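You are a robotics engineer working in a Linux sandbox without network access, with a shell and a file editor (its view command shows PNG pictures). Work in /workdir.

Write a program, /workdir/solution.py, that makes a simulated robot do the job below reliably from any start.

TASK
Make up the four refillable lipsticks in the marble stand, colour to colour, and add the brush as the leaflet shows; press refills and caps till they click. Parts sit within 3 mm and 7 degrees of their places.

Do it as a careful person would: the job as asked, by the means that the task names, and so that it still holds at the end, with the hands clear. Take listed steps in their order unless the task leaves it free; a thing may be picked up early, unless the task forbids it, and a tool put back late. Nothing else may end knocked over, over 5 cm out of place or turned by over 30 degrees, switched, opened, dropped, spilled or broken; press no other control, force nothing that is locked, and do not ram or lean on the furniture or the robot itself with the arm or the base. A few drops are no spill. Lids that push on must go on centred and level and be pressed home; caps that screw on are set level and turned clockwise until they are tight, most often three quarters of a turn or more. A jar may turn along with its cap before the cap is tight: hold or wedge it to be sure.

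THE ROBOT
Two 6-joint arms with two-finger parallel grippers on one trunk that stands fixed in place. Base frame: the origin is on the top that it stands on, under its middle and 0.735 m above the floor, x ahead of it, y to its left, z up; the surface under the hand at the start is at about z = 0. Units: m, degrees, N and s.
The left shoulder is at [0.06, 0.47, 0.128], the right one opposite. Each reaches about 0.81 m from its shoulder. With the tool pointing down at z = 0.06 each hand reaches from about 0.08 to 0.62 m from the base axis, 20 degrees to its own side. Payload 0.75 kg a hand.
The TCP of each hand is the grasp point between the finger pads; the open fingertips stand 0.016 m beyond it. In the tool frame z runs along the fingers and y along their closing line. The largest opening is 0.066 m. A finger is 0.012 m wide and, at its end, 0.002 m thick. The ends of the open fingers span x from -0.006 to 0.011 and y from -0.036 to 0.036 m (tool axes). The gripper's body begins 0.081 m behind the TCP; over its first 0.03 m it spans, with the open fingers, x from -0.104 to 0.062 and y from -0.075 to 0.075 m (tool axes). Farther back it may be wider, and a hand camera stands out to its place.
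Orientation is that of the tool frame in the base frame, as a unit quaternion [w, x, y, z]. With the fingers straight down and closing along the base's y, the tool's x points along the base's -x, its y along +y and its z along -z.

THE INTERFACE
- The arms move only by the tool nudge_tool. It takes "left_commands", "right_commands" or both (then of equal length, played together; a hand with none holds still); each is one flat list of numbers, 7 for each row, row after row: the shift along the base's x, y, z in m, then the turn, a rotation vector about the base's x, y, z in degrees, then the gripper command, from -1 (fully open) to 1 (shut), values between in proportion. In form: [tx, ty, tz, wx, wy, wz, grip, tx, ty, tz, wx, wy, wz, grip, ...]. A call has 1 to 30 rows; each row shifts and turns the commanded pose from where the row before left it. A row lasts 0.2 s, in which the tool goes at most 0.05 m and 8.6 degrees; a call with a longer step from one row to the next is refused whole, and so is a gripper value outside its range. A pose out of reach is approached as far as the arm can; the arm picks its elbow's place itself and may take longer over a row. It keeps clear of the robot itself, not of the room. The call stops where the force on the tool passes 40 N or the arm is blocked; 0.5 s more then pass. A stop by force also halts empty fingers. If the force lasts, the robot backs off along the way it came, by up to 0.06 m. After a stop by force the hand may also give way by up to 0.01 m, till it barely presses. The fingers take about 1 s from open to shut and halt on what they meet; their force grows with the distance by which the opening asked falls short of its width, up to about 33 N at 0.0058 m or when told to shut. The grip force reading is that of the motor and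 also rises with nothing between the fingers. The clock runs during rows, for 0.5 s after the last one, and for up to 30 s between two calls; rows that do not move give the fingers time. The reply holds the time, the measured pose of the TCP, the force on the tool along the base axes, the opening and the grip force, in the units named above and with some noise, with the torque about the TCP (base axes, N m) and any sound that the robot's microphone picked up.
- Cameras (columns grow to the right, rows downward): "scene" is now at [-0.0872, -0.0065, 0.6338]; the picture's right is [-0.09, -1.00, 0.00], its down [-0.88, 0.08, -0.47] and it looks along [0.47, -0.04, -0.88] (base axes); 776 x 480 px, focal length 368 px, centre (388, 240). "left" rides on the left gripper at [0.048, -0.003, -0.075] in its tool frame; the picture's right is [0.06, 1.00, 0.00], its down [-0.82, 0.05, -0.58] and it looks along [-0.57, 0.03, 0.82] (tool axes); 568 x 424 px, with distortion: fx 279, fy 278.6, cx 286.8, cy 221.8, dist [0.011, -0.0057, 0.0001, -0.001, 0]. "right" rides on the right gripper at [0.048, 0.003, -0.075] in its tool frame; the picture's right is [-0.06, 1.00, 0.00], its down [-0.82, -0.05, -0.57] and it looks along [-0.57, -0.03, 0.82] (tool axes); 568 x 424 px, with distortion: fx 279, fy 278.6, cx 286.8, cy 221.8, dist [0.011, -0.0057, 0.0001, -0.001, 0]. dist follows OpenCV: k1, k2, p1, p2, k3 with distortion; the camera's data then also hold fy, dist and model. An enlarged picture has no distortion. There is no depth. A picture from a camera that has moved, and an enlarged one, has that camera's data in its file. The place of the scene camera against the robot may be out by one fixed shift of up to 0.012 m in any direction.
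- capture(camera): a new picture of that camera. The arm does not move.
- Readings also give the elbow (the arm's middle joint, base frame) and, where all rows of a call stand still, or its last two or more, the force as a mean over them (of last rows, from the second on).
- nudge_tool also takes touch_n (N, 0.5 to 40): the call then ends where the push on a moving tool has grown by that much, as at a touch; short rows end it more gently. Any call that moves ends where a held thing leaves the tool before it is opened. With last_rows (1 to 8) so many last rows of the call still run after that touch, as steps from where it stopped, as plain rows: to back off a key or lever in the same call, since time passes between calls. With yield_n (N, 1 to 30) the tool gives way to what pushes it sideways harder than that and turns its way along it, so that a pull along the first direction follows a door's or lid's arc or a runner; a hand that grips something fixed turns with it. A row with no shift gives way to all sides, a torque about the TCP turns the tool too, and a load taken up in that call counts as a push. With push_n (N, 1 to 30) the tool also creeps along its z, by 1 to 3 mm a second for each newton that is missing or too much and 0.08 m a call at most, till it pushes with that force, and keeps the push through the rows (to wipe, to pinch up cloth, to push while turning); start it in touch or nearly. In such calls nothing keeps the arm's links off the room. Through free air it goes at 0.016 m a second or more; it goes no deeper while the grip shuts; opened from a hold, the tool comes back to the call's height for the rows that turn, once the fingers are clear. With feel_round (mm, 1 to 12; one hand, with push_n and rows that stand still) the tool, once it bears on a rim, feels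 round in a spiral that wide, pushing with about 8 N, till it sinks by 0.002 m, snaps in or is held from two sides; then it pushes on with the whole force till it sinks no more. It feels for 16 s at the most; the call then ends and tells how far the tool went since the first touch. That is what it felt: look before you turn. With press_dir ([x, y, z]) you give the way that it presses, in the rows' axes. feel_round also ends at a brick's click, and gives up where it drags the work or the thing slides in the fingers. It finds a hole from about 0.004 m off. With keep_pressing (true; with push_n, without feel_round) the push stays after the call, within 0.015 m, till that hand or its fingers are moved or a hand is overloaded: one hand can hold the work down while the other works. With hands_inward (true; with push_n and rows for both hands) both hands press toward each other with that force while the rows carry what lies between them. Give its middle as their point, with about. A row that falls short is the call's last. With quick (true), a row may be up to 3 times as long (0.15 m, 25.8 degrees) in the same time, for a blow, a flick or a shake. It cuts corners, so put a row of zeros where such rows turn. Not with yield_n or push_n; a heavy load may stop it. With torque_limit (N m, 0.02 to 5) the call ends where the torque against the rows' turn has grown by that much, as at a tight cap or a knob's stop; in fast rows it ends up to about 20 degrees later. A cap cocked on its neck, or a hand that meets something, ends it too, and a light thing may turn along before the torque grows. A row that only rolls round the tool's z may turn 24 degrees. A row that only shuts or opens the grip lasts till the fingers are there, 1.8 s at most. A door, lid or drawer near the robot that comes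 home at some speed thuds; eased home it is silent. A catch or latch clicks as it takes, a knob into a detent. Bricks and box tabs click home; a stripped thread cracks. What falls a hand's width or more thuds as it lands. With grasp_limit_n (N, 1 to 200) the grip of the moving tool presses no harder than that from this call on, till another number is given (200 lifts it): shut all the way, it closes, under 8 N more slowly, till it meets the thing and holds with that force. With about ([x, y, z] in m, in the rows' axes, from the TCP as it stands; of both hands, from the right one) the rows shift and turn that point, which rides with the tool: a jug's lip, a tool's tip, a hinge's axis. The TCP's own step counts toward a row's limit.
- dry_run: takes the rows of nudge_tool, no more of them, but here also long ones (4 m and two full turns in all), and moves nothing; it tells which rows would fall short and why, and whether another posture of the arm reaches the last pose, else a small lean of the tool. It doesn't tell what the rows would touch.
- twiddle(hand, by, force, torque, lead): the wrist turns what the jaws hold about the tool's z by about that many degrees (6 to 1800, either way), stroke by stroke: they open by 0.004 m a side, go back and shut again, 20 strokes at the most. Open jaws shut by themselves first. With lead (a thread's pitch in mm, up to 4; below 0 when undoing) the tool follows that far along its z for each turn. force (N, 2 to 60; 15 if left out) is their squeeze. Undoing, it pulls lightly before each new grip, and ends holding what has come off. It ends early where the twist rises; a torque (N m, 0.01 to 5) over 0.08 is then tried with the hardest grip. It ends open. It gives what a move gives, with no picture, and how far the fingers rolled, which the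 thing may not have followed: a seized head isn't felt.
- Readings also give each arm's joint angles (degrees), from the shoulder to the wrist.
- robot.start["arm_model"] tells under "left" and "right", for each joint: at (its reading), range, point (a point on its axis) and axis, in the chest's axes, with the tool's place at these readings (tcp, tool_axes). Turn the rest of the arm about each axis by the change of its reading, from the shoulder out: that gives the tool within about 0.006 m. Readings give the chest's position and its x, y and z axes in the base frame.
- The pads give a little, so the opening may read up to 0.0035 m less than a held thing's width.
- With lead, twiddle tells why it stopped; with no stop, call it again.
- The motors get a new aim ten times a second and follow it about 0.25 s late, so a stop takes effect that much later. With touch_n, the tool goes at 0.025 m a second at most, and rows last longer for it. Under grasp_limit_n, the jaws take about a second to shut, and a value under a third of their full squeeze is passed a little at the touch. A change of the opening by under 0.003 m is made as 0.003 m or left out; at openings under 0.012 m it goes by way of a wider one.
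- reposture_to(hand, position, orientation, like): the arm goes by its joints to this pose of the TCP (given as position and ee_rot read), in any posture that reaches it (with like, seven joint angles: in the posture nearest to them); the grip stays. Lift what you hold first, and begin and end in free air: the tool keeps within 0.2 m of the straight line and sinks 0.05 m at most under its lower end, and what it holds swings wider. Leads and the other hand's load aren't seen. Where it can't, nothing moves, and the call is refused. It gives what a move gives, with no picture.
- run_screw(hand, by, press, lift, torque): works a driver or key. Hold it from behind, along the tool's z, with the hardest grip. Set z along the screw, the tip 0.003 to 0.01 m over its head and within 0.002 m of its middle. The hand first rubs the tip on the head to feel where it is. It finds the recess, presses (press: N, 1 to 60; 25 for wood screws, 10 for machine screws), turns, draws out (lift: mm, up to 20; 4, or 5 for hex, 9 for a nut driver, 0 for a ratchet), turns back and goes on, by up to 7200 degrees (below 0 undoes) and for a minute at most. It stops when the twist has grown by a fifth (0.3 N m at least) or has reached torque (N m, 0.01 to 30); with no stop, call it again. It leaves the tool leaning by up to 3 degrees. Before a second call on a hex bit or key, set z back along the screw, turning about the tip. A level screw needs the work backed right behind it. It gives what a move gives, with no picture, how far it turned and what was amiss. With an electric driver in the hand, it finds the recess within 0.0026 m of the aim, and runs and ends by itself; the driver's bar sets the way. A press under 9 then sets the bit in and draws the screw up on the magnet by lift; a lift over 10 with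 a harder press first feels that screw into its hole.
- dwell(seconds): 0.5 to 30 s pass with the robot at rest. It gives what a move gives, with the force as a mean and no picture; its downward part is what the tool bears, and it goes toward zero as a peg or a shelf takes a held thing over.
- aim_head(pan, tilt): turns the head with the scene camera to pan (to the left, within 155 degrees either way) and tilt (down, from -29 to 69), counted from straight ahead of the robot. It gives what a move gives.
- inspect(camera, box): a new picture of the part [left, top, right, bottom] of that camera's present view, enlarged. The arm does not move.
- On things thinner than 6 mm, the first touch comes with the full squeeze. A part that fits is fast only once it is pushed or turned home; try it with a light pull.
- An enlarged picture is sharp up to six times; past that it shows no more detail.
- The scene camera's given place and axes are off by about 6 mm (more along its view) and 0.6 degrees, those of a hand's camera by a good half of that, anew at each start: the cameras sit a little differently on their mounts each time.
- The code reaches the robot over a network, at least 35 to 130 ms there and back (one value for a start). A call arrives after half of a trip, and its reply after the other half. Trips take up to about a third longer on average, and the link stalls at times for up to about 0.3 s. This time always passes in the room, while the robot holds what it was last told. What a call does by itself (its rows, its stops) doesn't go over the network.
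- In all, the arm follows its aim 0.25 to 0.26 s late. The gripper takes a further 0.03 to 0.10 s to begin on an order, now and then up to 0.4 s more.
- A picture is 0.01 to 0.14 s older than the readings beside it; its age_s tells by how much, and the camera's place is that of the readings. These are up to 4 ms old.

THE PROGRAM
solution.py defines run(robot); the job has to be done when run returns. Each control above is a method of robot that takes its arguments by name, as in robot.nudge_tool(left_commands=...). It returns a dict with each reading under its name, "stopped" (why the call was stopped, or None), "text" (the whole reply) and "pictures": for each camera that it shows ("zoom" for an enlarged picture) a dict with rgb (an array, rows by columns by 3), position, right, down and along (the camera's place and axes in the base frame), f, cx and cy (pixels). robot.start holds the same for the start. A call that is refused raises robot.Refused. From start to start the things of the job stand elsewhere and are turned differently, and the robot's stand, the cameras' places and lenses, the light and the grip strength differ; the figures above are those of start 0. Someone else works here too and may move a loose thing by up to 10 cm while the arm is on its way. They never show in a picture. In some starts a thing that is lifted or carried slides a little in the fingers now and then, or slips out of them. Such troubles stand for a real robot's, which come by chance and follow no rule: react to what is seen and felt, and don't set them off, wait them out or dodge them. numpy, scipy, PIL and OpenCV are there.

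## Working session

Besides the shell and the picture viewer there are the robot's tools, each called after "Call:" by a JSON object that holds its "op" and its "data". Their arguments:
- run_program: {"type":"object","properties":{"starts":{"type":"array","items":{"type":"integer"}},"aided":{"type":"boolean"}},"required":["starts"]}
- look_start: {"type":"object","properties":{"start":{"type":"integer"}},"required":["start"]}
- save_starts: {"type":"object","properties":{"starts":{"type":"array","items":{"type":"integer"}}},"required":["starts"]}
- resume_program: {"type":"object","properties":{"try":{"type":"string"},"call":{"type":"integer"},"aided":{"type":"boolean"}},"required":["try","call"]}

Start 0 reads:
clock: 0.0
left_position: [0.3417, 0.0891, 0.2161]
left_ee_rot: [-0.007, 0.003, 1.0, 0.01]
left_force: [-0.4, 0.8, 0.4]
left_torque: [0.03, -0.01, 0.02]
left_finger_gap: 0.0659
left_gripper_force: 0.0
left_joint angles: [53.5, 25.2, 0.0, 56.9, 0.0, 99.3, 53.2]
left_elbow: [0.168, 0.324, 0.3741]
right_position: [0.3079, -0.1738, 0.2737]
right_ee_rot: [-0.005, -0.002, 1.0, -0.007]
right_force: [-0.3, -0.9, -0.1]
right_torque: [-0.03, -0.02, 0.01]
right_finger_gap: 0.0659
right_gripper_force: 0.2
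right_joint angles: [50.1, 6.9, 0.0, 72.6, 0.0, 101.6, 49.8]
right_elbow: [0.121, -0.3967, 0.419]
chest position: [-0.0001, 0.0001, 0.1282]
chest axes: [[1.0, 0.0, 0.0], [0.0, 1.0, 0.0], [0.0, 0.0, 1.0]]
head pan, tilt: [-5.1, 61.8]
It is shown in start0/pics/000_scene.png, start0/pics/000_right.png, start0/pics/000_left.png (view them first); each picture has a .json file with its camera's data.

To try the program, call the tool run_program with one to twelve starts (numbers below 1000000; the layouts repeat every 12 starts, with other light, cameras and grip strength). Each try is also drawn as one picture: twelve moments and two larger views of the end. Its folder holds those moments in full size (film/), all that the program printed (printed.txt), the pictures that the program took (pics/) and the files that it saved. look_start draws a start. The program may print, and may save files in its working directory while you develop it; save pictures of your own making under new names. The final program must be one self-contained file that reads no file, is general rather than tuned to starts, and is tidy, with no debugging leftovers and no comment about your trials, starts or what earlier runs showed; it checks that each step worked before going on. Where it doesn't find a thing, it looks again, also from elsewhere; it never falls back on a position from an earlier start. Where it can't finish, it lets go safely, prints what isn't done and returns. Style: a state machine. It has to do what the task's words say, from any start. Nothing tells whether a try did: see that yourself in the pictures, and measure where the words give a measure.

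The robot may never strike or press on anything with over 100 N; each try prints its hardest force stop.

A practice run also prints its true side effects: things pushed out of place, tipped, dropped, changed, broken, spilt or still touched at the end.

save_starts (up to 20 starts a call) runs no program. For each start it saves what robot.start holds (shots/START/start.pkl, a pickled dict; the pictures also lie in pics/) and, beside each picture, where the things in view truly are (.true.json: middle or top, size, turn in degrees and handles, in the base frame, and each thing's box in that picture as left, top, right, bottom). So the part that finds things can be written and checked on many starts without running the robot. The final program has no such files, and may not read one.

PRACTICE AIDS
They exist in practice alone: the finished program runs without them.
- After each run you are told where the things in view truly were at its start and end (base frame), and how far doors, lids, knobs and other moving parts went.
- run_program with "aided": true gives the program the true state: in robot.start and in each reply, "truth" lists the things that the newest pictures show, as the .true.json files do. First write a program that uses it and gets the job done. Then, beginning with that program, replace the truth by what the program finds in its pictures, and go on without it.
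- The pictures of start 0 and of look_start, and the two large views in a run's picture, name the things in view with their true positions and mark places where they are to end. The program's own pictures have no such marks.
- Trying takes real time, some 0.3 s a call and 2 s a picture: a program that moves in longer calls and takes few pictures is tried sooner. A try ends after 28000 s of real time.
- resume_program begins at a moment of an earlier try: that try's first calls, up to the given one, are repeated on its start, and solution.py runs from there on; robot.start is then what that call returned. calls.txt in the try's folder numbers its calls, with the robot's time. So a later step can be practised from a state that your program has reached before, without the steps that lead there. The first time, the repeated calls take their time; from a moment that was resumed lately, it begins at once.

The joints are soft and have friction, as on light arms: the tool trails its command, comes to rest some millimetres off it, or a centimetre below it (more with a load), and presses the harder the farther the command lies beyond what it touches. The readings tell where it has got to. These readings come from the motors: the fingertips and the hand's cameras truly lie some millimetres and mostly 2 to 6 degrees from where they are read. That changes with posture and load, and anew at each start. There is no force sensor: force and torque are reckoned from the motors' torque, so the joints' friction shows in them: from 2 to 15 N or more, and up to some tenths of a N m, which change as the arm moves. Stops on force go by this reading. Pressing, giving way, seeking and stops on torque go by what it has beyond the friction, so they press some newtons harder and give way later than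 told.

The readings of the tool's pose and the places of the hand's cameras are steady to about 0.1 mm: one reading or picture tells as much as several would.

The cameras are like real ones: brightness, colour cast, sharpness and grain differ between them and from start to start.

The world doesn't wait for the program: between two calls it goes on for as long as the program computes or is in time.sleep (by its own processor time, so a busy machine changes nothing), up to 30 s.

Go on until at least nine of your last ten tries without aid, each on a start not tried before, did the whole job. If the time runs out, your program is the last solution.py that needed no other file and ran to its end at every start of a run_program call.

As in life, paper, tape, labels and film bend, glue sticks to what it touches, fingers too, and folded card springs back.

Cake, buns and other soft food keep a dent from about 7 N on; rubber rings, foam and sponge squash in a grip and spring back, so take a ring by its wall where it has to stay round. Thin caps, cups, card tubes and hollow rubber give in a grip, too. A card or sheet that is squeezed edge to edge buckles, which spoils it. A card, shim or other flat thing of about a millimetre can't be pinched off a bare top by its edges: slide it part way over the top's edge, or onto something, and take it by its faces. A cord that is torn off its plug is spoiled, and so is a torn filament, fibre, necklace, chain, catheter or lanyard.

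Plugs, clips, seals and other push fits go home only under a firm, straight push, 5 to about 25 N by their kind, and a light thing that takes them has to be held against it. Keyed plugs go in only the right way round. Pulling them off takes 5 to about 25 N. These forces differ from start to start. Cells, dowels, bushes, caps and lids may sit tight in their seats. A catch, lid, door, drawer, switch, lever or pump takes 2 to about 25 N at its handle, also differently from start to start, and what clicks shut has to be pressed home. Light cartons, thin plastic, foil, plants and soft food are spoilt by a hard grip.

```bash
cd /workdir; ls -laR . | head -50; cat start0/pics/*.json; nproc; free -g; python3 -V
```

```text
.:
total 16
drwxr-xr-x  4 agent agent 4096 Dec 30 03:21 .
drwxr-xr-x 22 root  root  4096 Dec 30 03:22 ..
drwxr-xr-x  2 agent agent 4096 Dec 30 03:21 pics
drwxr-xr-x  3 agent agent 4096 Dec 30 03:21 start0

./pics:
total 8
drwxr-xr-x 2 agent agent 4096 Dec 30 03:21 .
drwxr-xr-x 4 agent agent 4096 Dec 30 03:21 ..

./start0:
total 12
drwxr-xr-x 3 agent agent 4096 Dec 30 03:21 .
drwxr-xr-x 4 agent agent 4096 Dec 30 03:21 ..
drwxr-xr-x 2 agent agent 4096 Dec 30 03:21 pics

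./start0/pics:
total 1100
drwxr-xr-x 2 agent agent   4096 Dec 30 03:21 .
drwxr-xr-x 3 agent agent   4096 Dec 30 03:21 ..
-rw-r--r-- 1 agent agent    274 Jan  1  1970 000_left.json
-rw-r--r-- 1 agent agent 329301 Jan  1  1970 000_left.png
-rw-r--r-- 1 agent agent    277 Jan  1  1970 000_right.json
-rw-r--r-- 1 agent agent 251877 Jan  1  1970 000_right.png
-rw-r--r-- 1 agent agent    198 Jan  1  1970 000_scene.json
-rw-r--r-- 1 agent agent 516927 Jan  1  1970 000_scene.png
{"position": [0.2946, 0.0845, 0.291], "right": [-0.0547, 0.9983, 0.0196], "down": [0.8246, 0.0342, 0.5648], "along": [0.5631, 0.0471, -0.8251], "f": 279.0, "cx": 286.8, "cy": 221.8, "fy": 278.6, "dist": [0.011, -0.0057, 0.0001, -0.001, 0], "model": "radial", "age_s": 0.047}{"position": [0.2611, -0.169, 0.3477], "right": [0.0556, 0.9983, -0.0146], "down": [0.8235, -0.0376, 0.5661], "along": [0.5646, -0.0435, -0.8242], "f": 279.0, "cx": 286.8, "cy": 221.8, "fy": 278.6, "dist": [0.011, -0.0057, 0.0001, -0.001, 0], "model": "radial", "age_s": 0.029}{"position": [-0.0872, -0.0065, 0.6338], "right": [-0.0895, -0.996, 0.0], "down": [-0.8774, 0.0788, -0.4732], "along": [0.4713, -0.0424, -0.881], "f": 367.9, "cx": 388.0, "cy": 240.0, "age_s": 0.03}2
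               total        used        free      shared  buff/cache   available
Mem:               3           0           3           0           0           3
Swap:              0           0           0
Python 3.13.15
```

View /workdir/start0/pics/000_scene.png

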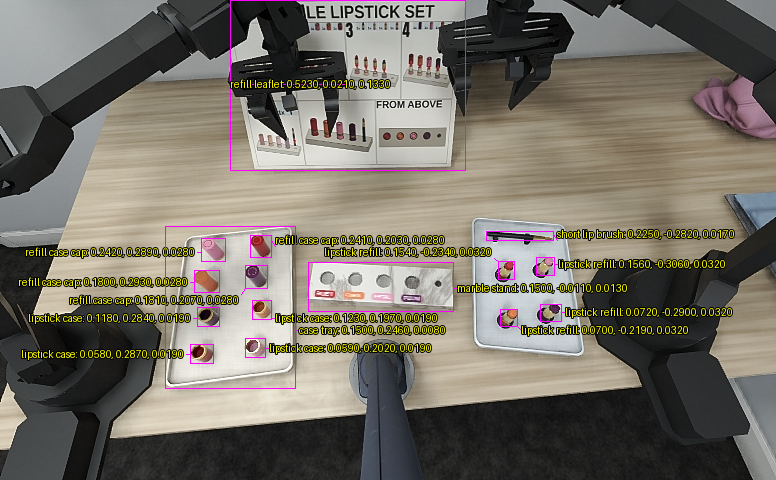

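View /workdir/start0/pics/000_right.png

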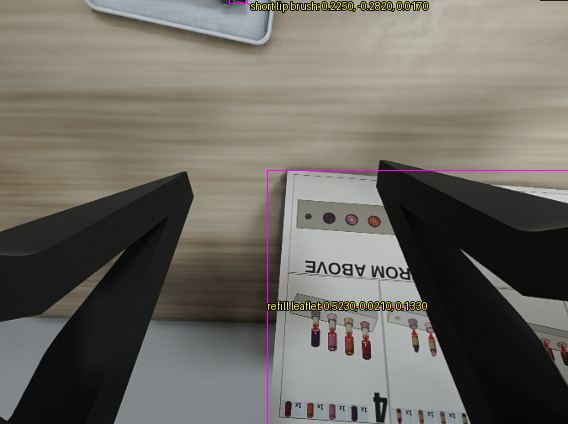

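View /workdir/start0/pics/000_left.png

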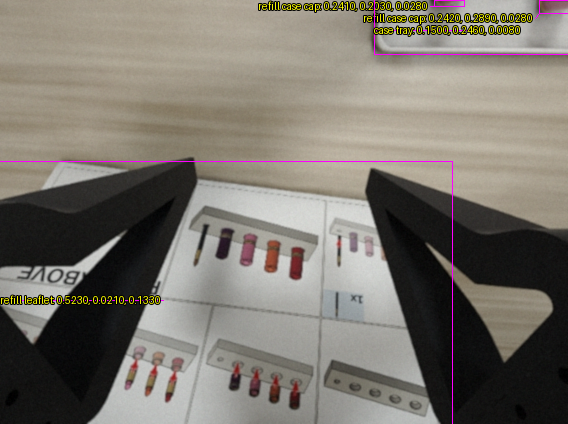

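Call:
{"op": "save_starts", "data": {"starts": [0,1,2,3,4,5,6,7,8,9,10,11]}}

```text
shots/0: start.pkl, pics/000_scene.true.json, pics/000_right.true.json, pics/000_left.true.json
shots/1: start.pkl, pics/000_scene.true.json, pics/000_right.true.json, pics/000_left.true.json
shots/2: start.pkl, pics/000_scene.true.json, pics/000_right.true.json, pics/000_left.true.json
shots/3: start.pkl, pics/000_scene.true.json, pics/000_right.true.json, pics/000_left.true.json
shots/4: start.pkl, pics/000_scene.true.json, pics/000_right.true.json, pics/000_left.true.json
shots/5: start.pkl, pics/000_scene.true.json, pics/000_right.true.json, pics/000_left.true.json
shots/6: start.pkl, pics/000_scene.true.json, pics/000_right.true.json, pics/000_left.true.json
shots/7: start.pkl, pics/000_scene.true.json, pics/000_right.true.json, pics/000_left.true.json
shots/8: start.pkl, pics/000_scene.true.json, pics/000_right.true.json, pics/000_left.true.json
shots/9: start.pkl, pics/000_scene.true.json, pics/000_right.true.json, pics/000_left.true.json
shots/10: start.pkl, pics/000_scene.true.json, pics/000_right.true.json, pics/000_left.true.json
shots/11: start.pkl, pics/000_scene.true.json, pics/000_right.true.json, pics/000_left.true.json
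```

```bash
cd /workdir; ls shots/0 shots/0/pics; cat shots/0/pics/000_scene.true.json; python3 -c "
import pickle
d=pickle.load(open('shots/0/start.pkl','rb'))
for k,v in d.items():
    if k=='pictures':
        for c,p in v.items(): print(c,{a:(b if a!='rgb' else b.shape) for a,b in p.items()})
    else: print(k,':',v)
"; pip list 2>/dev/null
```

```text
shots/0:
pics
start.pkl

shots/0/pics:
000_left.json
000_left.png
000_left.true.json
000_right.json
000_right.png
000_right.true.json
000_scene.json
000_scene.png
000_scene.true.json
{"time_s": 0.0, "things": [{"name": "marble stand", "centre": [0.15, -0.011, 0.013], "size": [0.25, 0.07, 0.026], "yaw": -98.0, "tilt": 0, "foot_top_z": [0.0, 0.026], "box": [308, 262, 453, 311]}, {"name": "lipstick case", "centre": [0.058, 0.287, 0.019], "size": [0.024, 0.024, 0.03], "yaw": -88.0, "tilt": 0, "foot_top_z": [0.004, 0.034], "box": [190, 344, 213, 363]}, {"name": "lipstick case", "centre": [0.123, 0.197, 0.019], "size": [0.024, 0.024, 0.03], "yaw": -88.0, "tilt": 0, "foot_top_z": [0.004, 0.034], "box": [252, 300, 271, 319]}, {"name": "lipstick case", "centre": [0.059, 0.202, 0.019], "size": [0.024, 0.024, 0.03], "yaw": -88.0, "tilt": 0, "foot_top_z": [0.004, 0.034], "box": [245, 338, 265, 357]}, {"name": "lipstick case", "centre": [0.118, 0.284, 0.019], "size": [0.024, 0.024, 0.03], "yaw": -88.0, "tilt": 0, "foot_top_z": [0.004, 0.034], "box": [197, 307, 219, 326]}, {"name": "short lip brush", "centre": [0.225, -0.282, 0.017], "size": [0.01, 0.01, 0.126], "yaw": -10.0, "tilt": 90, "foot_top_z": [0.011, 0.023], "box": [486, 231, 553, 240]}, {"name": "lipstick refill", "centre": [0.154, -0.234, 0.032], "size": [0.017, 0.017, 0.056], "yaw": -100.0, "tilt": 0, "foot_top_z": [0.004, 0.06], "box": [498, 261, 514, 279]}, {"name":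 "refill case cap", "centre": [0.241, 0.203, 0.028], "size": [0.024, 0.024, 0.047], "yaw": -88.0, "tilt": 0, "foot_top_z": [0.004, 0.051], "box": [250, 235, 271, 257]}, {"name": "lipstick refill", "centre": [0.07, -0.219, 0.032], "size": [0.017, 0.017, 0.056], "yaw": -50.0, "tilt": 0, "foot_top_z": [0.004, 0.06], "box": [500, 309, 517, 326]}, {"name": "refill case cap", "centre": [0.18, 0.293, 0.028], "size": [0.024, 0.024, 0.047], "yaw": -88.0, "tilt": 0, "foot_top_z": [0.004, 0.051], "box": [194, 270, 219, 292]}, {"name": "lipstick refill", "centre": [0.156, -0.306, 0.032], "size": [0.017, 0.017, 0.056], "yaw": 0.0, "tilt": 0, "foot_top_z": [0.004, 0.06], "box": [536, 257, 554, 275]}, {"name": "refill case cap", "centre": [0.242, 0.289, 0.028], "size": [0.024, 0.024, 0.047], "yaw": -88.0, "tilt": 0, "foot_top_z": [0.004, 0.051], "box": [201, 238, 225, 261]}, {"name": "lipstick refill", "centre": [0.072, -0.29, 0.032], "size": [0.017, 0.017, 0.056], "yaw": 50.0, "tilt": 0, "foot_top_z": [0.004, 0.06], "box": [540, 304, 561, 321]}, {"name": "refill case cap", "centre": [0.181, 0.207, 0.028], "size": [0.024, 0.024, 0.047], "yaw": -88.0, "tilt": 0, "foot_top_z": [0.004, 0.051], "box": [245, 265, 267, 288]}, {"name": "refill leaflet", "centre": [0.523, 0.021, 0.133], "size": [0.42, 0.193, 0.265], "yaw": -94.0, "tilt": 0, "foot_top_z": [0.0, 0.265], "box": [230, 0, 465, 170]}, {"name": "case tray", "centre": [0.15, 0.246, 0.008], "size": [0.2, 0.27, 0.016], "yaw": -88.0, "tilt": 0, "foot_top_z": [0.0, 0.016], "box": [165, 226, 295, 388]}]}stopped : None
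text : clock: 0.0
left_position: [0.3417, 0.0891, 0.2161]
left_ee_rot: [-0.007, 0.003, 1.0, 0.01]
left_force: [-0.4, 0.8, 0.4]
left_torque: [0.03, -0.01, 0.02]
left_finger_gap: 0.0659
left_gripper_force: 0.0
left_joint angles: [53.5, 25.2, 0.0, 56.9, 0.0, 99.3, 53.2]
left_elbow: [0.168, 0.324, 0.3741]
right_position: [0.3079, -0.1738, 0.2737]
right_ee_rot: [-0.005, -0.002, 1.0, -0.007]
right_force: [-0.3, -0.9, -0.1]
right_torque: [-0.03, -0.02, 0.01]
right_finger_gap: 0.0659
right_gripper_force: 0.2
right_joint angles: [50.1, 6.9, 0.0, 72.6, 0.0, 101.6, 49.8]
right_elbow: [0.121, -0.3967, 0.419]
chest position: [-0.0001, 0.0001, 0.1282]
chest axes: [[1.0, 0.0, 0.0], [0.0, 1.0, 0.0], [0.0, 0.0, 1.0]]
head pan, tilt: [-5.1, 61.8]
clock : 0.0
left_position : [0.3417, 0.0891, 0.2161]
left_ee_rot : [-0.007, 0.003, 1.0, 0.01]
left_force : [-0.4, 0.8, 0.4]
left_torque : [0.03, -0.01, 0.02]
left_finger_gap : 0.0659
left_gripper_force : 0.0
left_joint angles : [53.5, 25.2, 0.0, 56.9, 0.0, 99.3, 53.2]
left_elbow : [0.168, 0.324, 0.3741]
right_position : [0.3079, -0.1738, 0.2737]
right_ee_rot : [-0.005, -0.002, 1.0, -0.007]
right_force : [-0.3, -0.9, -0.1]
right_torque : [-0.03, -0.02, 0.01]
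right_finger_gap : 0.0659
right_gripper_force : 0.2
right_joint angles : [50.1, 6.9, 0.0, 72.6, 0.0, 101.6, 49.8]
right_elbow : [0.121, -0.3967, 0.419]
chest position : [-0.0001, 0.0001, 0.1282]
chest axes : [[1.0, 0.0, 0.0], [0.0, 1.0, 0.0], [0.0, 0.0, 1.0]]
head pan, tilt : [-5.1, 61.8]
scene {'position': array([-0.0872, -0.0065,  0.6338]), 'right': array([-0.0895, -0.996 ,  0.    ]), 'down': array([-0.8774,  0.0788, -0.4732]), 'along': array([ 0.4713, -0.0424, -0.881 ]), 'f': 367.9, 'cx': 388.0, 'cy': 240.0, 'age_s': 0.03, 'rgb': (480, 776, 3)}
right {'position': array([ 0.2611, -0.169 ,  0.3477]), 'right': array([ 0.0556,  0.9983, -0.0146]), 'down': array([ 0.8235, -0.0376,  0.5661]), 'along': array([ 0.5646, -0.0435, -0.8242]), 'f': 279.0, 'cx': 286.8, 'cy': 221.8, 'fy': 278.6, 'dist': array([ 0.011 , -0.0057,  0.0001, -0.001 ,  0.    ]), 'model': 'radial', 'age_s': 0.029, 'rgb': (424, 568, 3)}
left {'position': array([0.2946, 0.0845, 0.291 ]), 'right': array([-0.0547,  0.9983,  0.0196]), 'down': array([0.8246, 0.0342, 0.5648]), 'along': array([ 0.5631,  0.0471, -0.8251]), 'f': 279.0, 'cx': 286.8, 'cy': 221.8, 'fy': 278.6, 'dist': array([ 0.011 , -0.0057,  0.0001, -0.001 ,  0.    ]), 'model': 'radial', 'age_s': 0.047, 'rgb': (424, 568, 3)}
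arm_model : {'left': {'at': [53.52, 25.16, 0.0, 56.91, 0.01, 99.29, 53.2], 'range': [[-175.0, 175.0], [-104.0, 70.0], [0.0, 0.0], [2.0, 178.0], [-175.0, 175.0], [-105.0, 126.0], [-175.0, 175.0]], 'point': [[0.06, 0.47, -0.048], [0.06, 0.47, 0.0], [0.06, 0.47, 0.0], [0.1679, 0.3241, 0.2463], [0.2856, 0.1648, 0.2739], [0.3445, 0.0852, 0.2877], [0.343, 0.0872, 0.1829]], 'axis': [[0.0, 0.0, -1.0], [0.8041, 0.5945, 0.0], [0.0, 0.0, 0.0], [0.8041, 0.5945, 0.0], [-0.5888, 0.7964, -0.138], [0.8041, 0.5945, -0.0002], [0.0143, -0.019, 0.9997]], 'slides': [False, False, False, False, False, False, False], 'tcp': [0.3417, 0.089, 0.088], 'tool_axes': [[-0.9999, 0.0048, 0.0136], [0.0051, 0.9998, 0.0189], [-0.0135, 0.019, -0.9997]]}, 'right': {'at': [50.09, 6.85, 0.0, 72.65, 0.0, 101.57, 49.81], 'range': [[-175.0, 175.0], [-104.0, 70.0], [0.0, 0.0], [2.0, 178.0], [-175.0, 175.0], [-105.0, 126.0], [-175.0, 175.0]], 'point': [[0.06, -0.47, -0.048], [0.06, -0.47, 0.0], [0.06, -0.47, 0.0], [0.1209, -0.3972, 0.2908], [0.2471, -0.2463, 0.3272], [0.3101, -0.1709, 0.3455], [0.3089, -0.1724, 0.2407]], 'axis': [[0.0, 0.0, 1.0], [-0.7671, 0.6416, 0.0], [0.0, 0.0, 0.0], [-0.7671, 0.6416, 0.0], [0.6308, 0.7542, 0.1822], [-0.7671, 0.6416, 0.0], [-0.012, -0.0143, -0.9998]], 'slides': [False, False, False, False, False, False, False], 'tcp': [0.3078, -0.1738, 0.1457], 'tool_axes': [[-0.9999, -0.0041, 0.0112], [-0.0043, 0.9999, -0.0143], [-0.0112, -0.0143, -0.9998]]}}
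```

```bash
cd /workdir; mkdir -p v; python3 -c "
from PIL import Image
for g in range(3):
    im=Image.new('RGB',(776*2,480*2))
    for i in range(4):
        im.paste(Image.open(f'shots/{g*4+i}/pics/000_scene.png'),((i%2)*776,(i//2)*480))
    im.save(f'v/m{g}.png')
"
```

```text
(no output)
```

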